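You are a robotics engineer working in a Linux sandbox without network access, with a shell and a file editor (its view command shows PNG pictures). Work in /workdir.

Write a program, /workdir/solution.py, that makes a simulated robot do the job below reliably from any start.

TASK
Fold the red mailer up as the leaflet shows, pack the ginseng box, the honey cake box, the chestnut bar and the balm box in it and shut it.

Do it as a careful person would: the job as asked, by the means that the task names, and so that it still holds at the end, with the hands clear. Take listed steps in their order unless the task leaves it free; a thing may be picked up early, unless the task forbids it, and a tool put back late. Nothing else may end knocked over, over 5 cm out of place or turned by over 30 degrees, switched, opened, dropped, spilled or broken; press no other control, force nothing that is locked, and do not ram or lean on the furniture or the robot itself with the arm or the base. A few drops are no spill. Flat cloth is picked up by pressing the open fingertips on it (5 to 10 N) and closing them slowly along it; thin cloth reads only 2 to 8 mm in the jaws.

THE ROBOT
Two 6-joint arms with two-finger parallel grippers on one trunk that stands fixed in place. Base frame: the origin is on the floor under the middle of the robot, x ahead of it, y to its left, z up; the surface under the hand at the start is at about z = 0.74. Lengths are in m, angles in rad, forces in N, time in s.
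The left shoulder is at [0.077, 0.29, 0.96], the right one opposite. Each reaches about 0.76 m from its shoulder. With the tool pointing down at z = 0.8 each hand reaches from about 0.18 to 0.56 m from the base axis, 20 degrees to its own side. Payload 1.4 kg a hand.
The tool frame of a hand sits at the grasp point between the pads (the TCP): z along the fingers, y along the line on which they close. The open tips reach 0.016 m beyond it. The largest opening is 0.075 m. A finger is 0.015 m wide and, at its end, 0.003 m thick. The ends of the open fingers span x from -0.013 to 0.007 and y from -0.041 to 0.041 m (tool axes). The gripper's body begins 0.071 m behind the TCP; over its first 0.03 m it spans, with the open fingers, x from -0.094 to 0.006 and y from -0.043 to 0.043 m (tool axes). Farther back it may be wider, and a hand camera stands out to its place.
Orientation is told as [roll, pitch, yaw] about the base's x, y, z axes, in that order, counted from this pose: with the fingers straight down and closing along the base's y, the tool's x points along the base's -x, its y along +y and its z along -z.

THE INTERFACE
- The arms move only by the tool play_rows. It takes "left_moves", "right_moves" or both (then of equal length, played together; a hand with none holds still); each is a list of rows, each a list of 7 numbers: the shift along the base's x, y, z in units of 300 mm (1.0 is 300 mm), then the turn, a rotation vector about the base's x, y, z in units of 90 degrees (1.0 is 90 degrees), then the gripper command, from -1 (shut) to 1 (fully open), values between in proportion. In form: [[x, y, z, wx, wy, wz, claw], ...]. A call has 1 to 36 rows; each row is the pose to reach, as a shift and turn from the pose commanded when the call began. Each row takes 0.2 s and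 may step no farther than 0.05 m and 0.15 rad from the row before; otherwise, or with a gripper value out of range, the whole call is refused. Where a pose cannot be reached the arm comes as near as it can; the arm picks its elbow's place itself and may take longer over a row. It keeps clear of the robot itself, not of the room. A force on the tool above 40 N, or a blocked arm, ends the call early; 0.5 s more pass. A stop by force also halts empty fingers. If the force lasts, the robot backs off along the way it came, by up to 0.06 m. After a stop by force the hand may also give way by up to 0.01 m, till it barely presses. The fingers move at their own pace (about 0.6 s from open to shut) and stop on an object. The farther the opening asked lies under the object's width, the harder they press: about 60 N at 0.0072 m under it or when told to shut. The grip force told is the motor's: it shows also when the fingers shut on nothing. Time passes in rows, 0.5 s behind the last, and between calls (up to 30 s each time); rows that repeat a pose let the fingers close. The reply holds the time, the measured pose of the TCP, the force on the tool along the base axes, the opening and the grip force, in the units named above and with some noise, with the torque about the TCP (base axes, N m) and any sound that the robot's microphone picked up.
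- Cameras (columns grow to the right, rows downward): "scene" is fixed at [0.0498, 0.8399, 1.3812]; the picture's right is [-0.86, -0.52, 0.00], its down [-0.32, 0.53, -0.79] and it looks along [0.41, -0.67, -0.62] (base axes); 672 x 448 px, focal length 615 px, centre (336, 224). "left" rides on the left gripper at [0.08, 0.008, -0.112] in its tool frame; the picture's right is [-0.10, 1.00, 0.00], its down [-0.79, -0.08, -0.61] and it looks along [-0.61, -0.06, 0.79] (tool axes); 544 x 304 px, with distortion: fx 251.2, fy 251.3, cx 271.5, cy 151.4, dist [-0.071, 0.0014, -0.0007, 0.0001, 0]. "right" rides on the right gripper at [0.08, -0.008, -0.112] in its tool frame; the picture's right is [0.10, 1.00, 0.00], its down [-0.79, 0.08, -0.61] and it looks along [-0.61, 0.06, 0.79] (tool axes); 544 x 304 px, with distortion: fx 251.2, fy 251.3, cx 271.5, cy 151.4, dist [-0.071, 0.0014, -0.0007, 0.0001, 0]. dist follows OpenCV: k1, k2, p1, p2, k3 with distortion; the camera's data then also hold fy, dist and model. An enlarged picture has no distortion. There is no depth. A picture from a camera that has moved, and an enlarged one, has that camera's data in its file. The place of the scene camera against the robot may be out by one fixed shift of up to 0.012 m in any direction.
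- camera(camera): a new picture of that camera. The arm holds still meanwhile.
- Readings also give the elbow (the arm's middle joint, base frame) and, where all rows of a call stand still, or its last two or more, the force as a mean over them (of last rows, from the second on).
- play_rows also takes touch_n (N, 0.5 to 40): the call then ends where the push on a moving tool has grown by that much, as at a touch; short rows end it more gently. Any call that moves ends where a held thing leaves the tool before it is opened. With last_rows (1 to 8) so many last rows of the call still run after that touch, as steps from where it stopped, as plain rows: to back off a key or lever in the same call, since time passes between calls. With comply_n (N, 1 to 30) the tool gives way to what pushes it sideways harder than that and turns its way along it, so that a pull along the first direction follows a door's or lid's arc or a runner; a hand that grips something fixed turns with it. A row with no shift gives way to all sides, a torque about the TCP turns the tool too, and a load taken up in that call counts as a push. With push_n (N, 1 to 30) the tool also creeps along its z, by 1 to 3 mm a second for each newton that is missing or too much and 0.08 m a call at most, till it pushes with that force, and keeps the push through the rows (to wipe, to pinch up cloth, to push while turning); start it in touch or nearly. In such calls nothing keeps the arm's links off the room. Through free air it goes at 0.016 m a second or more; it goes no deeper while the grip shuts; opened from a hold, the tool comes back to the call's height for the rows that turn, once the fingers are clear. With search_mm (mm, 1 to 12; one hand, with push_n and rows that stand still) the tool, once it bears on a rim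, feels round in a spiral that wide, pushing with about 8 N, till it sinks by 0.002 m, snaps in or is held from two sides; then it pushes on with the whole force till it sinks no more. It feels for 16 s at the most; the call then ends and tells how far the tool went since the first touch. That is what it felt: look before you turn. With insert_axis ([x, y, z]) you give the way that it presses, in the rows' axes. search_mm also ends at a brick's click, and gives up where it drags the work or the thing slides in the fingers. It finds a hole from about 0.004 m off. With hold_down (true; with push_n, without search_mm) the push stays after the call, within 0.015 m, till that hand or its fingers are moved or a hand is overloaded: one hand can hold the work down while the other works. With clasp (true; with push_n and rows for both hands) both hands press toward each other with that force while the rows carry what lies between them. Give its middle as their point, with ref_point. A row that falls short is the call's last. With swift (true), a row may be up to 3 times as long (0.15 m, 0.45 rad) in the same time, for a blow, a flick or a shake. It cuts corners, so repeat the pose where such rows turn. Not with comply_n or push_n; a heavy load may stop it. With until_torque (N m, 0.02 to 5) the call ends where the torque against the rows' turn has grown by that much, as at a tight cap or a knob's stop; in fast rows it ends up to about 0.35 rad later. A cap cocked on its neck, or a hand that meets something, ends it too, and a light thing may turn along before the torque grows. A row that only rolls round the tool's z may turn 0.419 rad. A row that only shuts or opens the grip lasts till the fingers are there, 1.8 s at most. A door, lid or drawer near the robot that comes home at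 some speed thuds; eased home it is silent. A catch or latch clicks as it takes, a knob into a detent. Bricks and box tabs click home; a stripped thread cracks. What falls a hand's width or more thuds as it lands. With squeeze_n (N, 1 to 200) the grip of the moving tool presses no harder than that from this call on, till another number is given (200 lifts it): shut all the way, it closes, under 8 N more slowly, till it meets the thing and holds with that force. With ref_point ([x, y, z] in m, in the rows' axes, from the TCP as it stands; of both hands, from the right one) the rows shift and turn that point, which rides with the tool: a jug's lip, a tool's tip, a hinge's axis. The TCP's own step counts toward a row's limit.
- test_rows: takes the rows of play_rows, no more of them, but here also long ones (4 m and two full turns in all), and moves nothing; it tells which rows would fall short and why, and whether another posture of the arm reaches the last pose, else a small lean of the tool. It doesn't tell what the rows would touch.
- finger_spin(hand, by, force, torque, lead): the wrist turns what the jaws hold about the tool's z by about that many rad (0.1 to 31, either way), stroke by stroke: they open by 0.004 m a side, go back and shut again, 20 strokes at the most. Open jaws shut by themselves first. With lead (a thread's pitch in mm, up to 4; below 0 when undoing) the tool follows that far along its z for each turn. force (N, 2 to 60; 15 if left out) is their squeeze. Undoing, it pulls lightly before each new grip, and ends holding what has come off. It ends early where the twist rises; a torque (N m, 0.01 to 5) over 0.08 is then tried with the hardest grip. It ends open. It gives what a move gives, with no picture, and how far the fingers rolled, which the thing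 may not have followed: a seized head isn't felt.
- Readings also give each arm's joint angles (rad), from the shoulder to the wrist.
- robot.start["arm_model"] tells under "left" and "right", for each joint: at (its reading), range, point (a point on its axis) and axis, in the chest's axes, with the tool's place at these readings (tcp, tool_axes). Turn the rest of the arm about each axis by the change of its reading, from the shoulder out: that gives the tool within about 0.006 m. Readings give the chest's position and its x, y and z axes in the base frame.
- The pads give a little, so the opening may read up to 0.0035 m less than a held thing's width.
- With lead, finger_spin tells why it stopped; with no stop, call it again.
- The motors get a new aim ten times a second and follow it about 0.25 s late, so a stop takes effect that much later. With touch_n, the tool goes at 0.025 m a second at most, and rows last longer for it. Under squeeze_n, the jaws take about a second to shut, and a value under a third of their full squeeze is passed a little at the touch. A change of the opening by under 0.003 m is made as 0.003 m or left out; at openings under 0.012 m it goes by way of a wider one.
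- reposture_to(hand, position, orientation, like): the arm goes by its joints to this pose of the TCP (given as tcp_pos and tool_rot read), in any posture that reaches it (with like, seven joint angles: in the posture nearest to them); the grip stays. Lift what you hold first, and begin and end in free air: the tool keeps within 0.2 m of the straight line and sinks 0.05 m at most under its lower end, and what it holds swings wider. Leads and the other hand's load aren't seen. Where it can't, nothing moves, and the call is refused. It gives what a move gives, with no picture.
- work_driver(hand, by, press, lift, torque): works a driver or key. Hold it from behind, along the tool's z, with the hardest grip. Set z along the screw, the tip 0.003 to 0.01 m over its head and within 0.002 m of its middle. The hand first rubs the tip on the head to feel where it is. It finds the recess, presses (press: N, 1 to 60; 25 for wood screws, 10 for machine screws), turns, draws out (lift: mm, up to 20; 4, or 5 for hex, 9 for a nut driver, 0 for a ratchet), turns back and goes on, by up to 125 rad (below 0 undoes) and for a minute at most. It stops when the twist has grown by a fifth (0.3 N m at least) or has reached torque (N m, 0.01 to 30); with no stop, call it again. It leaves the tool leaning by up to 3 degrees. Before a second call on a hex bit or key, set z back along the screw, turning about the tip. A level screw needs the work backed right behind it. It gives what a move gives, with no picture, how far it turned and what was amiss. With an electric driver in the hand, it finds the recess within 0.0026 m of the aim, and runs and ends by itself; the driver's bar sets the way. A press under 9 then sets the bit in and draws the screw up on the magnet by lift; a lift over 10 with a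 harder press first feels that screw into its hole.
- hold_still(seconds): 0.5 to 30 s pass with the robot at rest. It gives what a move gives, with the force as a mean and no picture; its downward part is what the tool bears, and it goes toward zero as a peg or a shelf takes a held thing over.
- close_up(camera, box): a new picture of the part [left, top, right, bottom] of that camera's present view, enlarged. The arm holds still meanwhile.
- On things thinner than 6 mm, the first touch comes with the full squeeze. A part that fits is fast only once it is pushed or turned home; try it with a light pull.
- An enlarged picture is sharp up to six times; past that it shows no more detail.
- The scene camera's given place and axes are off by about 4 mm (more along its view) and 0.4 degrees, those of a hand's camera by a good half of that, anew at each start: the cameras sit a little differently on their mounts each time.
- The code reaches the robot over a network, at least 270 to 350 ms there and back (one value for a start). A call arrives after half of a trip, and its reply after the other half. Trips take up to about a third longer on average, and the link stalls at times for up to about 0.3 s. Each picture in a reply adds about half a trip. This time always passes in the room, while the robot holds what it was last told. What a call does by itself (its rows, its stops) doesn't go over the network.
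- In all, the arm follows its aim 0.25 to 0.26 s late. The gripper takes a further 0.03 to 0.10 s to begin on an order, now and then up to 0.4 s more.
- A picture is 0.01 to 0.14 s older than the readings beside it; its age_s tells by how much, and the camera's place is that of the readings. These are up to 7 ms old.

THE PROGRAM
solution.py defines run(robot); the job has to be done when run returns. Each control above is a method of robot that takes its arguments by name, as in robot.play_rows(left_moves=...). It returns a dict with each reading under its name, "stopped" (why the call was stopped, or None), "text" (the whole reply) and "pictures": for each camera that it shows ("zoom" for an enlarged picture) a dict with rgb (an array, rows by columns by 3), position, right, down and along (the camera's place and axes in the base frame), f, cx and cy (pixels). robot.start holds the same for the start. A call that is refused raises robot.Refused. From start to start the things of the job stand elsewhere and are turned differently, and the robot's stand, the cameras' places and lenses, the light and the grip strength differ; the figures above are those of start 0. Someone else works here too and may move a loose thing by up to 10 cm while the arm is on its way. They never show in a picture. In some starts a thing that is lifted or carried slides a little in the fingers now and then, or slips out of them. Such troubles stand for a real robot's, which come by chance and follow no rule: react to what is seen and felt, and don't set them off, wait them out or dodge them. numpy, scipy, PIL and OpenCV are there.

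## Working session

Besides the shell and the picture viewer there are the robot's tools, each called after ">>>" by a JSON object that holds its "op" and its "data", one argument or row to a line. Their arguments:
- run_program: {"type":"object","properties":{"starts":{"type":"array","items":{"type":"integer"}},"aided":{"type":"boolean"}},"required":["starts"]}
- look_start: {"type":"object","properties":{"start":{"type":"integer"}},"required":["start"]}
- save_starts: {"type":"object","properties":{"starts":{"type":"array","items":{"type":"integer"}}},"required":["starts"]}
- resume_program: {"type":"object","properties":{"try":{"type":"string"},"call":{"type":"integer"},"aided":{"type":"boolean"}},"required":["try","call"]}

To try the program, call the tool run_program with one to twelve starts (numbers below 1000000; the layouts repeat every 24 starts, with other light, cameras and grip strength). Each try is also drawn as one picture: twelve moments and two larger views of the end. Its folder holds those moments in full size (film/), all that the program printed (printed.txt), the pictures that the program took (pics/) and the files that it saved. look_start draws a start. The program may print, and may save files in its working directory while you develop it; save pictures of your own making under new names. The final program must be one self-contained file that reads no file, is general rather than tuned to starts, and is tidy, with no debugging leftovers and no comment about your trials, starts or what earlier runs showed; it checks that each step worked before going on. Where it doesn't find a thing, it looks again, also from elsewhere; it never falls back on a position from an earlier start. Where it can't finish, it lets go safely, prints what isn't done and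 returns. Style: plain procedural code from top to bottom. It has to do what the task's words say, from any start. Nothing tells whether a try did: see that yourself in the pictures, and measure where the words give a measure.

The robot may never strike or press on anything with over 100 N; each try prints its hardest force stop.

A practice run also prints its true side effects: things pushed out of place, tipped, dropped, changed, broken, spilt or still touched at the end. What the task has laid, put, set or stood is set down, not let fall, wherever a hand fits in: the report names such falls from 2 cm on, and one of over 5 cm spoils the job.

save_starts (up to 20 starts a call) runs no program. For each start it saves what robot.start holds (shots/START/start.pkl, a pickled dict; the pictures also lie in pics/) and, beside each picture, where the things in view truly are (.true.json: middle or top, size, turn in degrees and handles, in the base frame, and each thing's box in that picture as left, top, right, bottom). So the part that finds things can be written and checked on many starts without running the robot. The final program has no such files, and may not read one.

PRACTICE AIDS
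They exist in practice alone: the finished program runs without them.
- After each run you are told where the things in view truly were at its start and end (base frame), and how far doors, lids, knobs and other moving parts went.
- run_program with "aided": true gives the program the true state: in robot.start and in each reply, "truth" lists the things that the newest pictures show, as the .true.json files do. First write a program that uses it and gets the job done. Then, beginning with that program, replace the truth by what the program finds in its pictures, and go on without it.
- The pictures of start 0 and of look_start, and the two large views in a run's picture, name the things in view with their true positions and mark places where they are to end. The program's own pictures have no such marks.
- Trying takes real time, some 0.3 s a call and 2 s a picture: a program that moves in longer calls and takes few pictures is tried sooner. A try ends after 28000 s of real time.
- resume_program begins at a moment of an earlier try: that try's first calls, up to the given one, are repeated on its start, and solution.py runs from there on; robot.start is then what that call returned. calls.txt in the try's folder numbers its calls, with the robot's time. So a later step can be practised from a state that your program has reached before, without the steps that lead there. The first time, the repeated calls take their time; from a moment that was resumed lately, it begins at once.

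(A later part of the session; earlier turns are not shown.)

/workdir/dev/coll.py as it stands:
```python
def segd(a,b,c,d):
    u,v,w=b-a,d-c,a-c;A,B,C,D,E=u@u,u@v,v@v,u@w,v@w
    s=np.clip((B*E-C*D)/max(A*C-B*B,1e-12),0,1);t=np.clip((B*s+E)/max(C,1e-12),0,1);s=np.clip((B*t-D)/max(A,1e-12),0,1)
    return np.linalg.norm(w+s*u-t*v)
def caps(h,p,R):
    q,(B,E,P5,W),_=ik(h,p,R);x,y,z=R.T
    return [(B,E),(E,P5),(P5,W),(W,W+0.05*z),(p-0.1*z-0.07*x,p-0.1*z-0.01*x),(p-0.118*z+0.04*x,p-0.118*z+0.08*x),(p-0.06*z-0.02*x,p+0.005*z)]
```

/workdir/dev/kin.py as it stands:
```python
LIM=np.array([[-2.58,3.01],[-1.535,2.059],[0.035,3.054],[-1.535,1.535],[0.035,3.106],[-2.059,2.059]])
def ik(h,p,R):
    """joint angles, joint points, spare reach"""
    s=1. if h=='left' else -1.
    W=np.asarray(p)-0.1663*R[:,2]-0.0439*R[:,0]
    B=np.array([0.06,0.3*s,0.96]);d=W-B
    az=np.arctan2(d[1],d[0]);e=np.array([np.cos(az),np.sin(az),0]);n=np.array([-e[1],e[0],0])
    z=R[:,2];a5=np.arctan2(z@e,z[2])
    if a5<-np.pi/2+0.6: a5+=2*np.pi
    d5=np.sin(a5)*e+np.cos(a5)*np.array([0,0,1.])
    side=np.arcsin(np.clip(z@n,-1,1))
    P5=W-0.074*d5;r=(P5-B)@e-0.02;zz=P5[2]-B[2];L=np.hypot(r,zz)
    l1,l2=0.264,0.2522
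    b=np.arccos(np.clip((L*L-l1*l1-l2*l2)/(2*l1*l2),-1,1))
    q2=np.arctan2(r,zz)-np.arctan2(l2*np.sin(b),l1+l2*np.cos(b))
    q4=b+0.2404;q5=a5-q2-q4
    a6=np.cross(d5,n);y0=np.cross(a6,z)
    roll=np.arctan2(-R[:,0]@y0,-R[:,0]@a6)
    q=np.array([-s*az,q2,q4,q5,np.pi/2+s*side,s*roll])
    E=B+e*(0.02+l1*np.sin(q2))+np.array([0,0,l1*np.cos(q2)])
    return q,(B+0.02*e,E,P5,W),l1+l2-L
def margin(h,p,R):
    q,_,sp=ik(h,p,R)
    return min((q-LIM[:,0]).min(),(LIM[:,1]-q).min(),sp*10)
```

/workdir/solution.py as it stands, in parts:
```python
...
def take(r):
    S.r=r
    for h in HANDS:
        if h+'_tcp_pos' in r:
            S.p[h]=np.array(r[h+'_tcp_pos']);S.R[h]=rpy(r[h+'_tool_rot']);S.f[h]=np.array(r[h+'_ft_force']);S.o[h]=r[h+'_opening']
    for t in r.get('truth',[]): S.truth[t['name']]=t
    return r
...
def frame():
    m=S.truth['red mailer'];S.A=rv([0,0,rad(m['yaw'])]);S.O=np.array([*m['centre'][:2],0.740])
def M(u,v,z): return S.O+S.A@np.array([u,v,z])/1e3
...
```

View /workdir/tmp/m1.png

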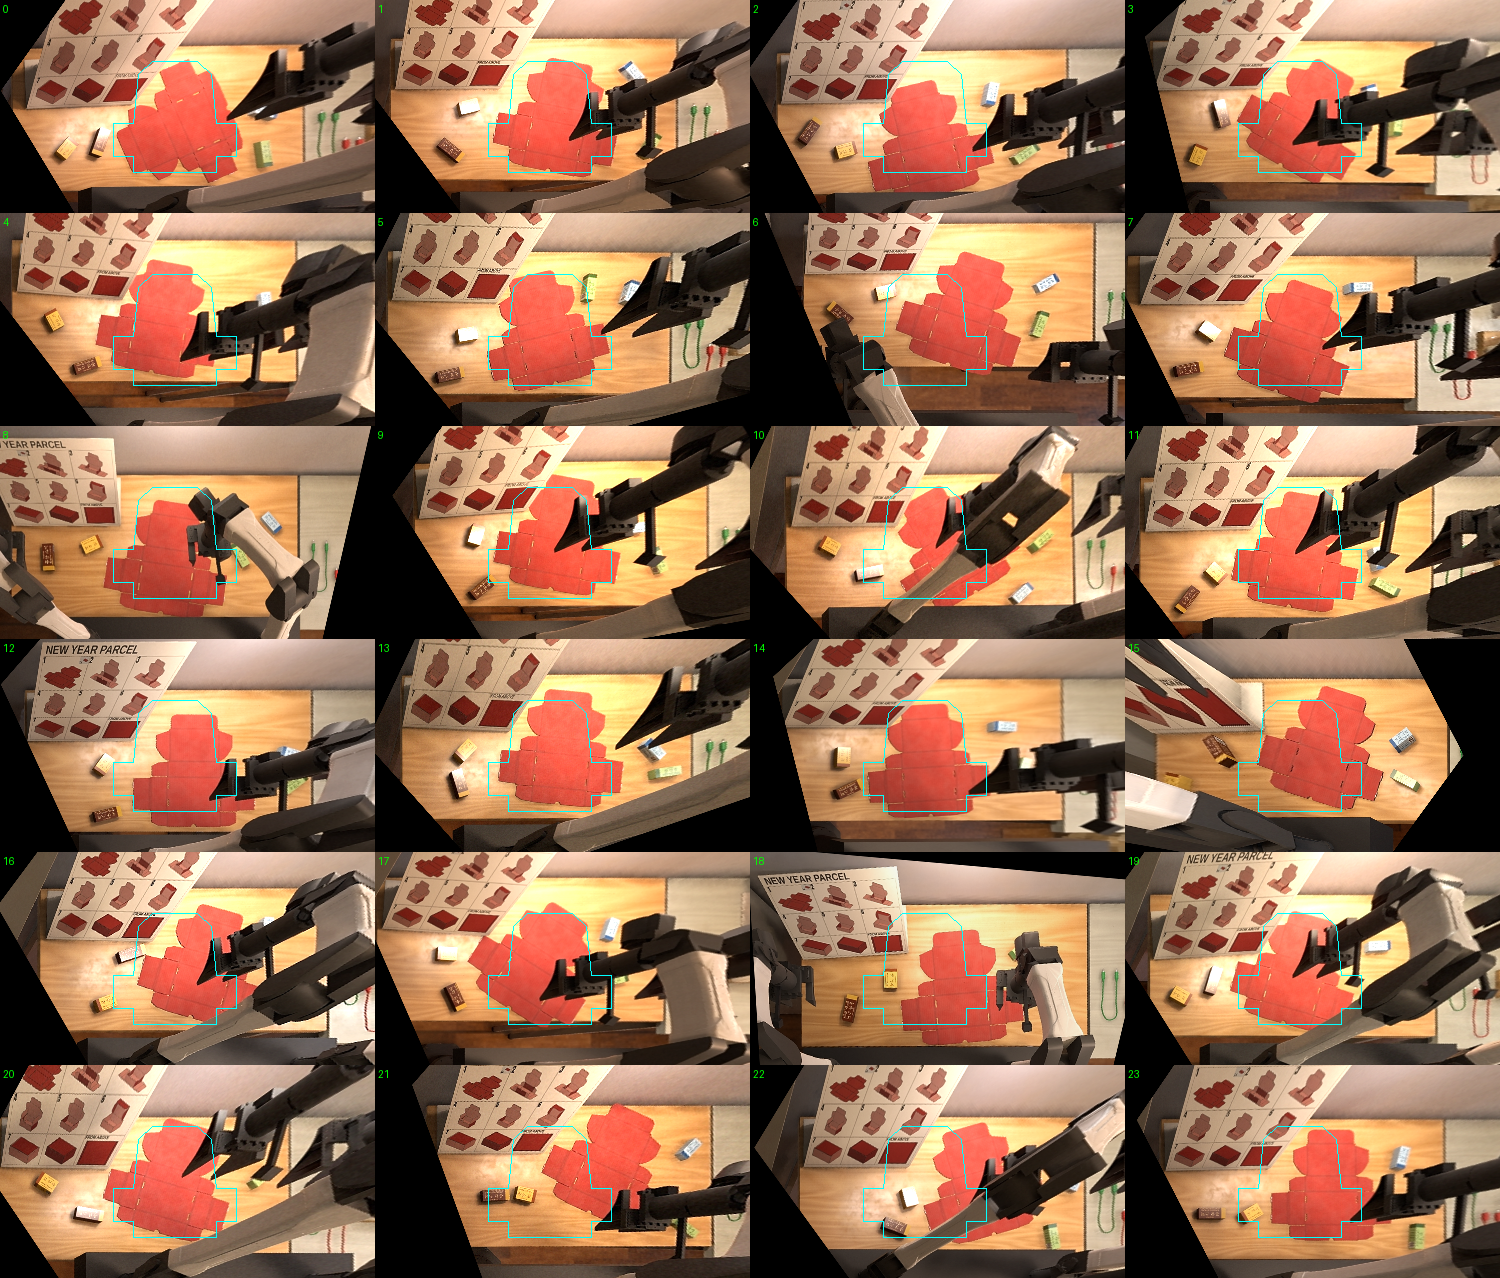

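```bash
cd /workdir
mkdir -p src && cat > src/10_lib.py <<'E'
import numpy as np
import cv2
from scipy.spatial.transform import Rotation

HANDS = ('left', 'right')
SIDE = {'left': -1, 'right': 1}       # sign of u on each hand's side of the mailer
DOWN = np.diag([-1., 1., -1.])        # tool axes at roll = pitch = yaw = 0
TABLE = 0.74
TIP = 0.016                           # fingertips beyond the TCP
GIVE = 2.9                            # mm that a fingertip yields sideways per newton


class S:
    """What is known about the robot and the mailer at present."""
    robot = reply = None
    pos, rot, force, gap = {}, {}, {}, {}     # measured
    aim = {}                                  # commanded (position, axes, opening)
    origin = axes = None                      # the mailer's frame


class Failed(Exception):
    """A step that could not be brought to an end."""


def sin(degrees):
    return np.sin(np.radians(degrees))


def cos(degrees):
    return np.cos(np.radians(degrees))


def tan(degrees):
    return np.tan(np.radians(degrees))


def turn(vector):
    return Rotation.from_rotvec(vector).as_matrix()


def yawed(degrees):
    return turn([0, 0, np.radians(degrees)])


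def rotvec(matrix):
    return Rotation.from_matrix(matrix).as_rotvec()


def unit(vector):
    return np.asarray(vector, float) / np.linalg.norm(vector)


# ---------------------------------------------------------------- moving

def note(reply):
    S.reply = reply
    for hand in HANDS:
        if hand + '_tcp_pos' in reply:
            S.pos[hand] = np.array(reply[hand + '_tcp_pos'])
            S.rot[hand] = Rotation.from_euler('xyz', reply[hand + '_tool_rot']).as_matrix() @ DOWN
            S.force[hand] = np.array(reply[hand + '_ft_force'])
            S.gap[hand] = reply[hand + '_opening'] * 1000
    return reply


def aim_here(hand):
    S.aim[hand] = (S.pos[hand], S.rot[hand], S.aim[hand][2])


def make_rows(paths, step, swing):
    """Cuts the hands' waypoints into equally many short steps."""
    rows = {hand: [S.aim[hand]] for hand in paths}
    for i in range(max(map(len, paths.values()))):
        legs, count = {}, 1
        for hand, path in paths.items():
            start = rows[hand][-1]
            goal = [a if b is None else b for a, b in zip(start, path[min(i, len(path) - 1)])]
            shift, spin = goal[0] - start[0], rotvec(goal[1] @ start[1].T)
            legs[hand] = start, shift, spin, goal[2] - start[2]
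            count = max(count, int(np.ceil(max(np.linalg.norm(shift) * 1000 / step, np.linalg.norm(spin) / swing))))
        for hand, (start, shift, spin, widen) in legs.items():
            for s in np.arange(1, count + 1) / count:
                rows[hand].append((start[0] + shift * s, turn(spin * s) @ start[1], start[2] + widen * s))
    return {hand: poses[1:] for hand, poses in rows.items()}


def move(step=45, swing=0.14, rest=0, **options):
    """Plays the waypoints given as left=[...] and right=[...]; False if the call ended early."""
    rows = make_rows({hand: options.pop(hand) for hand in HANDS if hand in options}, step, swing)
    rows = {hand: poses + poses[-1:] * rest for hand, poses in rows.items()}
    done, total = 0, len(next(iter(rows.values())))
    while done < total:
        count = min(36, total - done)
        for hand, poses in rows.items():
            turns = [np.linalg.norm(rotvec(axes @ S.aim[hand][1].T)) for _, axes, _ in poses[done:done + count]]
            count = next((i for i, angle in enumerate(turns) if angle > 2.9), count)
        moves = {hand + '_moves': [[*((p - S.aim[hand][0]) / 0.3).tolist(),
                                    *(rotvec(axes @ S.aim[hand][1].T) / (np.pi / 2)).tolist(),
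                                    float(np.clip(gap / 37.5 - 1, -1, 1))]
                                   for p, axes, gap in poses[done:done + count]] for hand, poses in rows.items()}
        reply = note(S.robot.play_rows(**moves, **options))
        done += count
        early = bool(reply['stopped']) or 'out of reach' in reply['text']
        for hand, poses in rows.items():
            S.aim[hand] = poses[done - 1]
            if early or 'push_n' in options:
                aim_here(hand)
        if early:
            return False
    return True


def go(hand, *path, **options):
    return move(**{hand: list(path)}, **options)


def wait(seconds):
    note(S.robot.hold_still(seconds=seconds))


def jaws(hand, gap, **options):
    return go(hand, (None, None, gap), **options)


# ---------------------------------------------------------------- the mailer's frame
# Millimetres from the middle of the base: u to the right, v toward the lid, z up from the table.

def set_frame(x, y, yaw):
    S.origin, S.axes = np.array([x, y, TABLE]), yawed(yaw)


def world(point):
    return S.origin + S.axes @ np.asarray(point, float) / 1000


def local(position):
    return S.axes.T @ (position - S.origin) * 1000


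def tool(along, edge):
    """Tool axes with the fingers along one direction and their straight edge toward another."""
    z = unit(along)
    x = unit(np.asarray(edge, float) - z * (z @ edge))
    return S.axes @ np.stack([x, np.cross(z, x), z], 1)


def at(point, axes, gap=None):
    """The waypoint that has the middle between the fingertips at a point."""
    return world(point) - TIP * axes[:, 2], axes, gap


def by(shift, hand, gap=None):
    """The waypoint that lies a shift away from the hand's present aim."""
    return S.aim[hand][0] + S.axes @ np.asarray(shift, float) / 1000, None, gap


def tip(hand):
    return local(S.pos[hand] + TIP * S.rot[hand][:, 2])


def lag(hand):
    """How far the fingertips stay behind their aim."""
    return local(S.aim[hand][0] + TIP * S.aim[hand][1][:, 2]) - tip(hand)


def touch_down(hand, newtons=3, depth=-12):
    """Lowers the hand till it touches; gives the height of the fingertips there."""
    go(hand, by((0, 0, depth - tip(hand)[2]), hand), step=5, touch_n=newtons)
    return tip(hand)[2]


def hold_down(hand, newtons=26, pull=(0, 0, 0)):
    """Presses on the card below the hand, and keeps pressing till the hand is moved."""
    touch_down(hand, 4)
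    go(hand, by((0, 0, 0), hand), by((0, 0, 0), hand), by((0, 0, 0), hand), by(pull, hand), step=4, rest=2,
       push_n=newtons, hold_down=True)
E
cat > dev/harness.py <<'E'

# ---------------- dev harness
import pickle,builtins,time
np.set_printoptions(precision=1,suppress=True,linewidth=200)
_LOG=open('log.txt','w')
def print(*a): builtins.print(*a,file=_LOG);_LOG.flush()
S.truth={};S.n=0
_note=note
def note(r):
    for t in r.get('truth',[]): S.truth[t['name']]=t
    if r.get('stopped') and 'changed by as much' not in r['stopped']: print('   !!',r['stopped'][:140])
    for l in r.get('text','').split('\n'):
        if 'out of reach' in l or 'sound' in l.lower() or 'heard' in l.lower(): print('   !!',l[:200])
    return _note(r)
def start(robot):
    S.robot=robot;note(robot.start)
    for h in HANDS: S.aim[h]=(S.pos[h],S.rot[h],S.gap[h] if S.gap[h]>4 else 0)
def true_frame():
    m=S.truth['red mailer'];set_frame(*m['centre'][:2],m['yaw'])
def now(n): return S.truth['red mailer '+n]['now']
def ang():
    t={x['name']:x for x in S.reply.get('truth',[])};m=S.truth['red mailer']
    return ' '.join(f"{''.join(w[0] for w in n.split()[2:])}={x['now']:.0f}" for n,x in sorted(t.items()) if 'now' in x and abs(x['now'])>0.9)+f" |M{np.round(local(np.array(m['centre'])),0)} {m['yaw']:.0f}"+(f" tilt{m['tilt']}" if m['tilt'] else '')
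def dbg(tag,*hs):
    print(f"{tag} t={S.reply.get('t')}",' '.join(f"{h[0]}{np.round(tip(h))} lag{np.round(lag(h))} F{np.round(S.axes.T@S.force[h],1)}"+(f" o{S.gap[h]:.1f}" if S.gap[h]>1 else '') for h in hs).replace('. ',' ').replace('.]',']').replace('  ',' '),ang())
def proj(c,P):
    d=np.asarray(P,float)-c['position'];z=d@c['along'];return c['cx']+c['f']*(d@c['right'])/z,c['cy']+c['f']*(d@c['down'])/z
def keep(tag,r,key):
    for t in r.get('truth',[]): S.truth[t['name']]=t
    S.reply=dict(S.reply,truth=r.get('truth',[]))
    S.n+=1;pic=r['pictures'][key]
    pickle.dump(dict(tag=tag,pic=pic,p=dict(S.pos),R=dict(S.rot),o=dict(S.gap),truth=dict(S.truth)),open(f'k{S.n:03d}_{tag}.pkl','wb'))
    return pic
def snap(tag,point=None,w=0.55,cam='scene'):
    if getattr(S.robot,'mock',0): return
    if point is None or cam!='scene' or not hasattr(S,'scene'):
        pic=keep(tag,S.robot.camera(camera=cam),cam)
        if cam=='scene': S.scene=pic
        return
    P=world(point);u,v=proj(S.scene,P);s=w*S.scene['f']/np.linalg.norm(P-S.scene['position'])
    keep(tag,S.robot.close_up(camera='scene',box=[int(x) for x in(max(0,u-s/2),max(0,v-s/3),min(672,u+s/2),min(448,v+s/3))]),'zoom')
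def locate(): true_frame()
E
cat > dev/mock.py <<'E'
"""dry run: python3 dev/mock.py x y yaw  -> reach margins / arm gaps of solution.py per dbg tag"""
import sys,os,numpy as np
os.chdir('/workdir/tmp')
G={};exec(open('/workdir/solution.py').read(),G);K={'np':np};exec(open('/workdir/dev/kin.py').read(),K);exec(open('/workdir/dev/coll.py').read(),K)
from scipy.spatial.transform import Rotation as Rot
DOWN=np.diag([-1.,1,-1])
class Mock:
    mock=1
    class Refused(Exception): pass
    def __init__(s,x,y,yaw):
        s.p={'left':np.array([.31,.2,.97]),'right':np.array([.34,-.2,.95])};s.R={h:DOWN for h in s.p};s.o={h:.075 for h in s.p};s.t=0;s.m=(x,y,yaw);s.w={};s.start=s.rep()
    def rep(s,stop=None):
        r={'t':round(s.t),'stopped':stop,'text':'','truth':[dict(name='red mailer',centre=[*s.m[:2],.741],yaw=s.m[2],tilt=0)]}
        for h in s.p: r.update({h+'_tcp_pos':s.p[h],h+'_tool_rot':Rot.from_matrix(s.R[h]@DOWN.T).as_euler('xyz'),h+'_ft_force':np.zeros(3),h+'_opening':s.o[h],h+'_torque':np.zeros(3)})
        return r
    def rec(s,k,v,info=''):
        if k not in s.w or v<s.w[k][0]: s.w[k]=(v,info)
    def check(s):
        C={}
        for h in s.p:
            q,_,sp=K['ik'](h,s.p[h],s.R[h]);L=K['LIM'];m=np.minimum(q-L[:,0],L[:,1]-q)
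            s.rec(h[0]+'J',np.degrees(m.min()),f'j{m.argmin()+1}');s.rec(h[0]+'reach',sp*1e3);C[h]=K['caps'](h,s.p[h],s.R[h])
            for i,r in ((2,.066),(3,.044),(4,.04),(5,.018)):
                for P in C[h][i]: s.rec('slab',(np.hypot(max(P[0]-.161,0),max(P[2]-.876,0))-r)*1e3,h[0]+str(i))
        r=[.04,.04,.068,.046,.04,.018,.012]
        for i in range(7):
            for j in range(7): s.rec('arms',(K['segd'](*C['left'][i],*C['right'][j])-r[i]-r[j])*1e3,f'{i}{j}')
    def play_rows(s,touch_n=None,**k):
        b={h:(s.p[h],s.R[h]) for h in s.p};hs=[h for h in s.p if h+'_moves' in k];s.t+=.85
        for i in range(len(k[hs[0]+'_moves'])):
            s.t+=.2
            for h in hs:
                w=np.array(k[h+'_moves'][i]);s.p[h]=b[h][0]+w[:3]*.3;s.R[h]=Rot.from_rotvec(w[3:6]*np.pi/2).as_matrix()@b[h][1];s.o[h]=(w[6]+1)*.0375
            s.check()
            if touch_n and any((s.p[h]+.016*s.R[h][:,2])[2]<.743 for h in hs): return s.rep('changed by as much')
        return s.rep()
    def hold_still(s,seconds): s.t+=seconds;return s.rep()
def dbg(tag,*h):
    R=G['S'].robot;lim=dict(lJ=4,rJ=4,lreach=6,rreach=6,slab=4,arms=8)
    bad=' '.join(f'{k}={v:.0f}{"("+i+")" if i else ""}' for k,(v,i) in R.w.items() if v<lim[k] or 'all' in sys.argv)
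    if bad: print(f'  {tag}: {bad}')
    R.w={}
G['dbg']=dbg;G['print']=lambda *a:None
poses=[(.40,-.04,-105),(.37,-.08,-105),(.42,0,-105)] if len(sys.argv)<4 else [tuple(map(float,sys.argv[1:4]))]
for m in poses:
    print(m);R=Mock(*m);G['run'](R);dbg('end');print('  time',round(R.t))
E
cat > src/30_fold.py <<'E'


# ---------------------------------------------------------------- folding

def park(hand, gap=None):
    """The waypoint at which a hand is out of the way on its own side."""
    return np.array([0.30, -0.36 * SIDE[hand], 0.98]), DOWN, gap


def drag_to(x, y, yaw):
    """Slides the flat blank to a new place under the fingertips of both hands."""
    spots = {hand: (SIDE[hand] * 90, 0) for hand in HANDS}
    axes = {hand: tool((-0.15 * SIDE[hand], 0, -1), (0, -1, 0)) for hand in HANDS}
    move(**{hand: [at((*spots[hand], 60), axes[hand], 0), at((*spots[hand], 14), axes[hand])] for hand in HANDS})
    level = {hand: touch_down(hand) for hand in HANDS}
    start = np.array([*S.origin[:2], np.degrees(np.arctan2(S.axes[1, 0], S.axes[0, 0]))])
    paths = {hand: [] for hand in HANDS}
    for s in np.linspace(0, 1, 6):
        set_frame(*(start + s * ((x, y, yaw) - start)))
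        for hand in HANDS:
            paths[hand].append(at((*spots[hand], level[hand] - 2), axes[hand]))
    move(**paths, step=15)
    dbg('dragged', *HANDS)
    move(**{hand: [by((0, 0, 50), hand)] for hand in HANDS})


def fold_front_wall():
    u = -40
    push = tool((0.12, tan(16), -1), (-1, 0, 0))
    hold = tool((-0.25, -0.1, -1), (0.8, -0.6, 0))

    def arc(angle, radius, ahead=0, up=0):
        return at((u, -66.5 - radius * cos(angle) + ahead, level + radius * sin(angle) + up), push)

    move(left=[at((u - 30, -150, 60), push, 0), at((u, -148, 14), push)],
         right=[at((u + 30, 52, 60), hold, 0), at((u + 12, 52, 14), hold)])
    hold_down('right', 27, (0, -9, 0))
    dbg('hold', 'right')
    level = touch_down('left', 2.5)
    dbg('table', 'left')
    go('left', arc(0, 66, 22, -0.5), step=7)
    dbg('edge', 'left')
    for angles in ((3, 6, 9, 12), (20, 30), (45, 60)):
        go('left', *[arc(a, 66, 22, min(a, 6)) for a in angles], step=5)
        dbg(f'carry{angles[-1]}', 'left')
    go('left', arc(60, 70, -15, 6), arc(30, 85), arc(4, 78), step=20)
    dbg('released', 'left')
    go('left', arc(22, 63, -2, -19), *[arc(a, 63, 10 + a / 10, -19) for a in (30, 45, 60)], arc(75, 47, 14), arc(90, 48, 14), step=12)
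    dbg('up', 'left')
    go('left', *[arc(a, 50, 14 * sin(a), 2) for a in (105, 120, 135)], step=12)
    dbg('135', 'left')
    go('right', by((10, 10, 40), 'right'), park('right'))
    dbg('free', 'left')
    go('left', arc(150, 50, 3, 2), arc(165, 50, 0, 0), arc(172, 50, 0, -1), step=8)
    dbg('flat', 'left')
    snap('flat', (0, 0, 30))
    go('left', *[arc(a, 52, 0, 4) for a in (160, 140, 120, 100, 80)], arc(75, 90), step=20)
    dbg('rest', 'left')
    snap('rest', (0, 0, 30))
E
cat > dev/r1.py <<'E'
def run(robot):
    start(robot);locate();snap('s')
    drag_to(0.40,-0.04,-105) if not getattr(robot,'mock',0) else drag_to(*robot.m)
    locate();dbg('located')
    fold_front_wall()
E
cat > b.sh <<'E'
#!/bin/bash
cd /workdir; cat src/*.py dev/harness.py "$@" > solution.py; python3 -m py_compile solution.py
E
chmod +x b.sh; ./b.sh dev/r1.py; python3 dev/mock.py
```

```text
(0.4, -0.04, -105)
  table: slab=1(l2)
  time 40
(0.37, -0.08, -105)
  hold: slab=-11(l4)
  table: slab=-17(l2)
  edge: slab=-15(l2)
  released: slab=-11(l2)
  up: slab=-7(l2)
  time 40
(0.42, 0, -105)
  hold: rreach=-1
  free: rreach=2
  time 40
```

```bash
cd /workdir && sed -i 's/drag_to(0.40,/drag_to(0.41,/' dev/r1.py && ./b.sh dev/r1.py && cat > tmp/l.sh <<'E'
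#!/bin/bash
# logs of the newest run (or given prefix)
cd /workdir; p=${1:-$(ls runs | tail -1 | cut -c1-3)}
for d in runs/${p}*; do echo "== $d"; cut -c1-190 $d/log.txt | grep -E "${2:-.}"; grep -A8 Traceback $d/printed.txt | tail -8; done
E
chmod +x tmp/l.sh
```

```text
(no output)
```

>>> {"op": "run_program", "data": {
  "starts": [14,9,13],
  "aided": true
}}

```text
start 14: the program crashed; ended at 0 s after 0 calls; force stops 0; side effects: none; picture: runs/019_start14/film.png
truly, at the start (base frame, m): red mailer middle [0.371, -0.005, 0.741], turned -87.0 degrees; ginseng box middle [0.35, 0.323, 0.749], turned 115.0 degrees; red mailer inside top [0.374, -0.004, 0.743], turned -87.0 degrees; honey cake box middle [0.474, 0.348, 0.749], turned -3.0 degrees; chestnut bar middle [0.419, -0.356, 0.748], turned -17.0 degrees; balm box middle [0.591, -0.282, 0.749], turned -93.0 degrees; red mailer right front ear middle [0.281, -0.144, 0.741], turned to -0.0 degrees (shut 90.0, open 0.0); red mailer left front ear middle [0.267, 0.125, 0.741], turned to -0.0 degrees (shut 90.0, open 0.0); red mailer left outer wall middle [0.363, 0.135, 0.741], turned to 0.0 degrees (shut 90.0, open 0.0); red mailer right outer wall middle [0.378, -0.144, 0.741], turned to 0.0 degrees (shut 90.0, open 0.0); red mailer left wall top middle [0.361, 0.17, 0.741], turned to 0.0 degrees (shut 90.0, open 0.0); red mailer right wall top middle [0.38, -0.179, 0.741], turned to 0.0 degrees (shut 90.0, open 0.0); red mailer left inner wall middle [0.359, 0.204, 0.741], turned to 0.0 degrees (shut 90.0, open 0.0); red mailer right inner wall middle [0.382, -0.214, 0.741], turned to 0.0 degrees (shut 90.0, open 0.0); red mailer front wall middle [0.273, -0.01, 0.741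], turned to 0.0 degrees (shut 90.0, open 0.0); red mailer left back ear middle [0.46, 0.135, 0.741], turned to 0.0 degrees (shut 90.0, open 0.0)
truly, at the end (base frame, m): red mailer middle [0.371, -0.005, 0.741], turned -87.0 degrees; ginseng box middle [0.35, 0.323, 0.749], turned 115.0 degrees; red mailer inside top [0.374, -0.004, 0.743], turned -87.0 degrees; honey cake box middle [0.474, 0.348, 0.749], turned -3.0 degrees; chestnut bar middle [0.419, -0.356, 0.748], turned -17.0 degrees; balm box middle [0.591, -0.282, 0.749], turned -93.0 degrees; red mailer right front ear middle [0.281, -0.144, 0.741], turned to -0.0 degrees (shut 90.0, open 0.0); red mailer left front ear middle [0.267, 0.125, 0.741], turned to -0.0 degrees (shut 90.0, open 0.0); red mailer left outer wall middle [0.363, 0.135, 0.741], turned to 0.0 degrees (shut 90.0, open 0.0); red mailer right outer wall middle [0.378, -0.144, 0.741], turned to 0.0 degrees (shut 90.0, open 0.0); red mailer left wall top middle [0.361, 0.17, 0.741], turned to 0.0 degrees (shut 90.0, open 0.0); red mailer right wall top middle [0.38, -0.179, 0.741], turned to 0.0 degrees (shut 90.0, open 0.0); red mailer left inner wall middle [0.359, 0.204, 0.741], turned to 0.0 degrees (shut 90.0, open 0.0); red mailer right inner wall middle [0.382, -0.214, 0.741], turned to 0.0 degrees (shut 90.0, open 0.0); red mailer front wall middle [0.273, -0.01, 0.741], turned to 0.0 degrees (shut 90.0, open 0.0); red mailer left back ear middle [0.46, 0.135, 0.741], turned to 0.0 degrees (shut 90.0, open 0.0)
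truly, parts that move: red mailer right front ear turns from 90 (shut) to 0 (open) degrees: -0 at the start, -0 to -0 on the way, -0 at the end; red mailer left front ear turns from 90 (shut) to 0 (open) degrees: -0 at the start, -0 to -0 on the way, -0 at the end; red mailer left outer wall turns from 90 (shut) to 0 (open) degrees: 0 at the start, 0 to 0 on the way, 0 at the end; red mailer right outer wall turns from 90 (shut) to 0 (open) degrees: 0 at the start, 0 to 0 on the way, 0 at the end; red mailer left wall top turns from 90 (shut) to 0 (open) degrees: 0 at the start, 0 to 0 on the way, 0 at the end; red mailer right wall top turns from 90 (shut) to 0 (open) degrees: 0 at the start, 0 to 0 on the way, 0 at the end; red mailer left inner wall turns from 90 (shut) to 0 (open) degrees: 0 at the start, 0 to 0 on the way, 0 at the end; red mailer right inner wall turns from 90 (shut) to 0 (open) degrees: 0 at the start, 0 to 0 on the way, 0 at the end
Traceback (most recent call last):
  File "solution.py", line 280, in run
    drag_to(0.41,-0.04,-105) if not getattr(robot,'mock',0) else drag_to(*robot.m)
                                                                 ~~~~~~~^^^^^^^^^^
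TypeError: <run_path>.drag_to() argument after * must be an iterable, not function

start 9: the program crashed; ended at 0 s after 0 calls; force stops 0; side effects: none; picture: runs/019_start9/film.png
truly, at the start (base frame, m): red mailer middle [0.415, -0.005, 0.741], turned -101.0 degrees; ginseng box middle [0.297, 0.29, 0.749], turned 129.0 degrees; red mailer inside top [0.419, -0.006, 0.743], turned -101.0 degrees; honey cake box middle [0.5, 0.316, 0.749], turned 163.0 degrees; chestnut bar middle [0.397, -0.38, 0.748], turned -159.0 degrees; balm box middle [0.519, -0.28, 0.749], turned -86.0 degrees; red mailer left front ear middle [0.345, 0.145, 0.741], turned to -0.0 degrees (shut 90.0, open 0.0); red mailer left wall top middle [0.448, 0.166, 0.741], turned to 0.0 degrees (shut 90.0, open 0.0); red mailer left outer wall middle [0.441, 0.132, 0.741], turned to 0.0 degrees (shut 90.0, open 0.0); red mailer left inner wall middle [0.454, 0.2, 0.741], turned to 0.0 degrees (shut 90.0, open 0.0); red mailer right front ear middle [0.295, -0.12, 0.741], turned to -0.0 degrees (shut 90.0, open 0.0); red mailer right wall top middle [0.382, -0.177, 0.741], turned to 0.0 degrees (shut 90.0, open 0.0); red mailer right outer wall middle [0.389, -0.143, 0.741], turned to 0.0 degrees (shut 90.0, open 0.0); red mailer right inner wall middle [0.376, -0.211, 0.741], turned to 0.0 degrees (shut 90.0, open 0.0); red mailer front wall middle [0.319, 0.013, 0.741], turned to 0.0 degrees (shut 90.0, open 0.0); red mailer left back ear middle [0.535, 0.109, 0.741], turned to 0.0 degrees (shut 90.0, open 0.0)
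truly, at the end (base frame, m): red mailer middle [0.415, -0.005, 0.741], turned -101.0 degrees; ginseng box middle [0.297, 0.29, 0.749], turned 129.0 degrees; red mailer inside top [0.419, -0.006, 0.743], turned -101.0 degrees; honey cake box middle [0.5, 0.316, 0.749], turned 163.0 degrees; chestnut bar middle [0.397, -0.38, 0.748], turned -159.0 degrees; balm box middle [0.519, -0.28, 0.749], turned -86.0 degrees; red mailer left front ear middle [0.345, 0.145, 0.741], turned to -0.0 degrees (shut 90.0, open 0.0); red mailer left wall top middle [0.448, 0.166, 0.741], turned to 0.0 degrees (shut 90.0, open 0.0); red mailer left outer wall middle [0.441, 0.132, 0.741], turned to 0.0 degrees (shut 90.0, open 0.0); red mailer left inner wall middle [0.454, 0.2, 0.741], turned to 0.0 degrees (shut 90.0, open 0.0); red mailer right front ear middle [0.295, -0.12, 0.741], turned to -0.0 degrees (shut 90.0, open 0.0); red mailer right wall top middle [0.382, -0.177, 0.741], turned to 0.0 degrees (shut 90.0, open 0.0); red mailer right outer wall middle [0.389, -0.143, 0.741], turned to 0.0 degrees (shut 90.0, open 0.0); red mailer right inner wall middle [0.376, -0.211, 0.741], turned to 0.0 degrees (shut 90.0, open 0.0); red mailer front wall middle [0.319, 0.013, 0.741], turned to 0.0 degrees (shut 90.0, open 0.0); red mailer left back ear middle [0.535, 0.109, 0.741], turned to 0.0 degrees (shut 90.0, open 0.0)
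truly, parts that move: red mailer left front ear turns from 90 (shut) to 0 (open) degrees: -0 at the start, -0 to -0 on the way, -0 at the end; red mailer left wall top turns from 90 (shut) to 0 (open) degrees: 0 at the start, 0 to 0 on the way, 0 at the end; red mailer left outer wall turns from 90 (shut) to 0 (open) degrees: 0 at the start, 0 to 0 on the way, 0 at the end; red mailer left inner wall turns from 90 (shut) to 0 (open) degrees: 0 at the start, 0 to 0 on the way, 0 at the end; red mailer right front ear turns from 90 (shut) to 0 (open) degrees: -0 at the start, -0 to -0 on the way, -0 at the end; red mailer right wall top turns from 90 (shut) to 0 (open) degrees: 0 at the start, 0 to 0 on the way, 0 at the end; red mailer right outer wall turns from 90 (shut) to 0 (open) degrees: 0 at the start, 0 to 0 on the way, 0 at the end; red mailer right inner wall turns from 90 (shut) to 0 (open) degrees: 0 at the start, 0 to 0 on the way, 0 at the end
Traceback (most recent call last):
  File "solution.py", line 280, in run
    drag_to(0.41,-0.04,-105) if not getattr(robot,'mock',0) else drag_to(*robot.m)
                                                                 ~~~~~~~^^^^^^^^^^
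TypeError: <run_path>.drag_to() argument after * must be an iterable, not function

start 13: the program crashed; ended at 0 s after 0 calls; force stops 0; side effects: none; picture: runs/019_start13/film.png
truly, at the start (base frame, m): red mailer middle [0.409, -0.024, 0.741], turned -96.0 degrees; ginseng box middle [0.357, 0.38, 0.749], turned 17.0 degrees; red mailer inside top [0.412, -0.024, 0.743], turned -96.0 degrees; honey cake box middle [0.482, 0.359, 0.749], turned -44.0 degrees; chestnut bar middle [0.397, -0.418, 0.748], turned -82.0 degrees; balm box middle [0.484, -0.366, 0.749], turned -136.0 degrees; red mailer left front ear middle [0.326, 0.12, 0.741], turned to -0.0 degrees (shut 90.0, open 0.0); red mailer left outer wall middle [0.423, 0.115, 0.741], turned to 0.0 degrees (shut 90.0, open 0.0); red mailer front wall middle [0.311, -0.014, 0.741], turned to 0.0 degrees (shut 90.0, open 0.0); red mailer left wall top middle [0.426, 0.15, 0.741], turned to 0.0 degrees (shut 90.0, open 0.0); red mailer right front ear middle [0.299, -0.148, 0.741], turned to -0.0 degrees (shut 90.0, open 0.0); red mailer left inner wall middle [0.43, 0.184, 0.741], turned to 0.0 degrees (shut 90.0, open 0.0); red mailer right outer wall middle [0.394, -0.163, 0.741], turned to 0.0 degrees (shut 90.0, open 0.0); red mailer right wall top middle [0.391, -0.198, 0.741], turned to 0.0 degrees (shut 90.0, open 0.0); red mailer right inner wall middle [0.387, -0.232, 0.741], turned to 0.0 degrees (shut 90.0, open 0.0); red mailer left back ear middle [0.518, 0.1, 0.741], turned to 0.0 degrees (shut 90.0, open 0.0)
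truly, at the end (base frame, m): red mailer middle [0.409, -0.024, 0.741], turned -96.0 degrees; ginseng box middle [0.357, 0.38, 0.749], turned 17.0 degrees; red mailer inside top [0.412, -0.024, 0.743], turned -96.0 degrees; honey cake box middle [0.482, 0.359, 0.749], turned -44.0 degrees; chestnut bar middle [0.397, -0.418, 0.748], turned -82.0 degrees; balm box middle [0.484, -0.366, 0.749], turned -136.0 degrees; red mailer left front ear middle [0.326, 0.12, 0.741], turned to -0.0 degrees (shut 90.0, open 0.0); red mailer left outer wall middle [0.423, 0.115, 0.741], turned to 0.0 degrees (shut 90.0, open 0.0); red mailer front wall middle [0.311, -0.014, 0.741], turned to 0.0 degrees (shut 90.0, open 0.0); red mailer left wall top middle [0.426, 0.15, 0.741], turned to 0.0 degrees (shut 90.0, open 0.0); red mailer right front ear middle [0.299, -0.148, 0.741], turned to -0.0 degrees (shut 90.0, open 0.0); red mailer left inner wall middle [0.43, 0.184, 0.741], turned to 0.0 degrees (shut 90.0, open 0.0); red mailer right outer wall middle [0.394, -0.163, 0.741], turned to 0.0 degrees (shut 90.0, open 0.0); red mailer right wall top middle [0.391, -0.198, 0.741], turned to 0.0 degrees (shut 90.0, open 0.0); red mailer right inner wall middle [0.387, -0.232, 0.741], turned to 0.0 degrees (shut 90.0, open 0.0); red mailer left back ear middle [0.518, 0.1, 0.741], turned to 0.0 degrees (shut 90.0, open 0.0)
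truly, parts that move: red mailer left front ear turns from 90 (shut) to 0 (open) degrees: -0 at the start, -0 to -0 on the way, -0 at the end; red mailer left outer wall turns from 90 (shut) to 0 (open) degrees: 0 at the start, 0 to 0 on the way, 0 at the end; red mailer front wall turns from 90 (shut) to 0 (open) degrees: 0 at the start, 0 to 0 on the way, 0 at the end; red mailer left wall top turns from 90 (shut) to 0 (open) degrees: 0 at the start, 0 to 0 on the way, 0 at the end; red mailer right front ear turns from 90 (shut) to 0 (open) degrees: -0 at the start, -0 to -0 on the way, -0 at the end; red mailer left inner wall turns from 90 (shut) to 0 (open) degrees: 0 at the start, 0 to 0 on the way, 0 at the end; red mailer right outer wall turns from 90 (shut) to 0 (open) degrees: 0 at the start, 0 to 0 on the way, 0 at the end; red mailer right wall top turns from 90 (shut) to 0 (open) degrees: 0 at the start, 0 to 0 on the way, 0 at the end
Traceback (most recent call last):
  File "solution.py", line 280, in run
    drag_to(0.41,-0.04,-105) if not getattr(robot,'mock',0) else drag_to(*robot.m)
                                                                 ~~~~~~~^^^^^^^^^^
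TypeError: <run_path>.drag_to() argument after * must be an iterable, not function
```

```bash
cd /workdir && tmp/l.sh
```

```text
== runs/019_start13
  File "<frozen runpy>", line 203, in _run_module_as_main
  File "<frozen runpy>", line 88, in _run_code
  File "solution.py", line 280, in run
    drag_to(0.41,-0.04,-105) if not getattr(robot,'mock',0) else drag_to(*robot.m)
                                                                 ~~~~~~~^^^^^^^^^^
TypeError: <run_path>.drag_to() argument after * must be an iterable, not function
== runs/019_start14
  File "<frozen runpy>", line 203, in _run_module_as_main
  File "<frozen runpy>", line 88, in _run_code
  File "solution.py", line 280, in run
    drag_to(0.41,-0.04,-105) if not getattr(robot,'mock',0) else drag_to(*robot.m)
                                                                 ~~~~~~~^^^^^^^^^^
TypeError: <run_path>.drag_to() argument after * must be an iterable, not function
== runs/019_start9
  File "<frozen runpy>", line 203, in _run_module_as_main
  File "<frozen runpy>", line 88, in _run_code
  File "solution.py", line 280, in run
    drag_to(0.41,-0.04,-105) if not getattr(robot,'mock',0) else drag_to(*robot.m)
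                                                                 ~~~~~~~^^^^^^^^^^
TypeError: <run_path>.drag_to() argument after * must be an iterable, not function
```

```bash
cd /workdir && sed -i "s/getattr(S.robot,'mock',0)/mocked()/; s/^def locate.*/&\ndef mocked(): return type(S.robot).__name__=='Mock'/" dev/harness.py && sed -i "s/getattr(robot,'mock',0)/mocked()/" dev/r1.py && ./b.sh dev/r1.py && python3 dev/mock.py .41 -.04 -105
```

```text
(0.41, -0.04, -105.0)
  time 40
```

>>> {"op": "run_program", "data": {
  "starts": [14,9],
  "aided": true
}}

```text
start 14: the program ran to its end; ended at 43 s after 22 calls; force stops 0; side effects: none; picture: runs/020_start14/film.png
truly, at the start (base frame, m): red mailer middle [0.371, -0.005, 0.741], turned -87.0 degrees; ginseng box middle [0.35, 0.323, 0.749], turned 115.0 degrees; red mailer inside top [0.374, -0.004, 0.743], turned -87.0 degrees; honey cake box middle [0.474, 0.348, 0.749], turned -3.0 degrees; chestnut bar middle [0.419, -0.356, 0.748], turned -17.0 degrees; balm box middle [0.591, -0.282, 0.749], turned -93.0 degrees; red mailer right front ear middle [0.281, -0.144, 0.741], turned to -0.0 degrees (shut 90.0, open 0.0); red mailer left front ear middle [0.267, 0.125, 0.741], turned to -0.0 degrees (shut 90.0, open 0.0); red mailer left outer wall middle [0.363, 0.135, 0.741], turned to 0.0 degrees (shut 90.0, open 0.0); red mailer right outer wall middle [0.378, -0.144, 0.741], turned to 0.0 degrees (shut 90.0, open 0.0); red mailer left wall top middle [0.361, 0.17, 0.741], turned to 0.0 degrees (shut 90.0, open 0.0); red mailer right wall top middle [0.38, -0.179, 0.741], turned to 0.0 degrees (shut 90.0, open 0.0); red mailer left inner wall middle [0.359, 0.204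, 0.741], turned to 0.0 degrees (shut 90.0, open 0.0); red mailer right inner wall middle [0.382, -0.214, 0.741], turned to 0.0 degrees (shut 90.0, open 0.0); red mailer front wall middle [0.273, -0.01, 0.741], turned to 0.0 degrees (shut 90.0, open 0.0); red mailer left back ear middle [0.46, 0.135, 0.741], turned to 0.0 degrees (shut 90.0, open 0.0)
truly, at the end (base frame, m): red mailer middle [0.39, -0.023, 0.742], turned -93.0 degrees; ginseng box middle [0.35, 0.323, 0.749], turned 115.0 degrees; red mailer inside top [0.394, -0.023, 0.743], turned -93.0 degrees; honey cake box middle [0.474, 0.348, 0.749], turned -3.0 degrees; chestnut bar middle [0.419, -0.356, 0.748], turned -17.0 degrees; balm box middle [0.591, -0.282, 0.749], turned -93.0 degrees; red mailer front wall middle [0.293, -0.017, 0.742], turned to -0.0 degrees (shut 90.0, open 0.0); red mailer left front ear middle [0.302, 0.117, 0.742], turned to 0.0 degrees (shut 90.0, open 0.0); red mailer left outer wall middle [0.398, 0.117, 0.742], turned to 0.0 degrees (shut 90.0, open 0.0); red mailer left wall top middle [0.4, 0.152, 0.742], turned to 0.0 degrees (shut 90.0, open 0.0); red mailer left inner wall middle [0.402, 0.186, 0.742], turned to -0.0 degrees (shut 90.0, open 0.0); red mailer right front ear middle [0.286, -0.152, 0.742], turned to 0.0 degrees (shut 90.0, open 0.0); red mailer back wall middle [0.488, -0.028, 0.742], turned to 0.0 degrees (shut 90.0, open 0.0); red mailer left back ear middle [0.495, 0.106, 0.742], turned to 0.0 degrees (shut 90.0, open 0.0); red mailer right outer wall middle [0.382, -0.163, 0.742], turned to 0.0 degrees (shut 90.0, open 0.0); red mailer right inner wall middle [0.379, -0.232, 0.742], turned to 0.0 degrees (shut 90.0, open 0.0)
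truly, parts that move: red mailer right front ear turns from 90 (shut) to 0 (open) degrees: -0 at the start, -0 to -0 on the way, 0 at the end; red mailer left front ear turns from 90 (shut) to 0 (open) degrees: -0 at the start, -0 to -0 on the way, 0 at the end; red mailer left outer wall turns from 90 (shut) to 0 (open) degrees: 0 at the start, 0 to 0 on the way, 0 at the end; red mailer right outer wall turns from 90 (shut) to 0 (open) degrees: 0 at the start, 0 to 0 on the way, 0 at the end; red mailer left wall top turns from 90 (shut) to 0 (open) degrees: 0 at the start, 0 to 0 on the way, 0 at the end; red mailer right wall top turns from 90 (shut) to 0 (open) degrees: 0 at the start, 0 to 0 on the way, 0 at the end; red mailer left inner wall turns from 90 (shut) to 0 (open) degrees: 0 at the start, 0 to 0 on the way, -0 at the end; red mailer right inner wall turns from 90 (shut) to 0 (open) degrees: 0 at the start, 0 to 0 on the way, 0 at the end

start 9: the program ran to its end; ended at 43 s after 22 calls; force stops 0; side effects: none; picture: runs/020_start9/film.png
truly, at the start (base frame, m): red mailer middle [0.415, -0.005, 0.741], turned -101.0 degrees; ginseng box middle [0.297, 0.29, 0.749], turned 129.0 degrees; red mailer inside top [0.419, -0.006, 0.743], turned -101.0 degrees; honey cake box middle [0.5, 0.316, 0.749], turned 163.0 degrees; chestnut bar middle [0.397, -0.38, 0.748], turned -159.0 degrees; balm box middle [0.519, -0.28, 0.749], turned -86.0 degrees; red mailer left front ear middle [0.345, 0.145, 0.741], turned to -0.0 degrees (shut 90.0, open 0.0); red mailer left wall top middle [0.448, 0.166, 0.741], turned to 0.0 degrees (shut 90.0, open 0.0); red mailer left outer wall middle [0.441, 0.132, 0.741], turned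 to 0.0 degrees (shut 90.0, open 0.0); red mailer left inner wall middle [0.454, 0.2, 0.741], turned to 0.0 degrees (shut 90.0, open 0.0); red mailer right front ear middle [0.295, -0.12, 0.741], turned to -0.0 degrees (shut 90.0, open 0.0); red mailer right wall top middle [0.382, -0.177, 0.741], turned to 0.0 degrees (shut 90.0, open 0.0); red mailer right outer wall middle [0.389, -0.143, 0.741], turned to 0.0 degrees (shut 90.0, open 0.0); red mailer right inner wall middle [0.376, -0.211, 0.741], turned to 0.0 degrees (shut 90.0, open 0.0); red mailer front wall middle [0.319, 0.013, 0.741], turned to 0.0 degrees (shut 90.0, open 0.0); red mailer left back ear middle [0.535, 0.109, 0.741], turned to 0.0 degrees (shut 90.0, open 0.0)
truly, at the end (base frame, m): red mailer middle [0.411, -0.023, 0.742], turned -101.0 degrees; ginseng box middle [0.297, 0.29, 0.749], turned 129.0 degrees; red mailer inside top [0.415, -0.024, 0.743], turned -101.0 degrees; honey cake box middle [0.5, 0.316, 0.749], turned 163.0 degrees; chestnut bar middle [0.397, -0.38, 0.748], turned -159.0 degrees; balm box middle [0.519, -0.28, 0.749], turned -86.0 degrees; red mailer front wall middle [0.315, -0.005, 0.742], turned to -0.0 degrees (shut 90.0, open 0.0); red mailer left front ear middle [0.342, 0.127, 0.742], turned to 0.0 degrees (shut 90.0, open 0.0); red mailer left outer wall middle [0.438, 0.114, 0.742], turned to 0.0 degrees (shut 90.0, open 0.0); red mailer left wall top middle [0.445, 0.148, 0.742], turned to -0.0 degrees (shut 90.0, open 0.0); red mailer left inner wall middle [0.451, 0.182, 0.742], turned to -0.0 degrees (shut 90.0, open 0.0); red mailer right front ear middle [0.291, -0.137, 0.742], turned to 0.0 degrees (shut 90.0, open 0.0); red mailer back wall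 middle [0.508, -0.042, 0.742], turned to 0.0 degrees (shut 90.0, open 0.0); red mailer left back ear middle [0.532, 0.09, 0.742], turned to 0.0 degrees (shut 90.0, open 0.0); red mailer right outer wall middle [0.385, -0.161, 0.742], turned to 0.0 degrees (shut 90.0, open 0.0); red mailer right inner wall middle [0.371, -0.229, 0.742], turned to -0.0 degrees (shut 90.0, open 0.0)
truly, parts that move: red mailer left front ear turns from 90 (shut) to 0 (open) degrees: -0 at the start, -0 to -0 on the way, 0 at the end; red mailer left wall top turns from 90 (shut) to 0 (open) degrees: 0 at the start, 0 to 0 on the way, -0 at the end; red mailer left outer wall turns from 90 (shut) to 0 (open) degrees: 0 at the start, 0 to 0 on the way, 0 at the end; red mailer left inner wall turns from 90 (shut) to 0 (open) degrees: 0 at the start, 0 to 0 on the way, -0 at the end; red mailer right front ear turns from 90 (shut) to 0 (open) degrees: -0 at the start, -0 to -0 on the way, 0 at the end; red mailer right wall top turns from 90 (shut) to 0 (open) degrees: 0 at the start, 0 to 0 on the way, -0 at the end; red mailer right outer wall turns from 90 (shut) to 0 (open) degrees: 0 at the start, 0 to 0 on the way, 0 at the end; red mailer right inner wall turns from 90 (shut) to 0 (open) degrees: 0 at the start, 0 to 0 on the way, -0 at the end
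```

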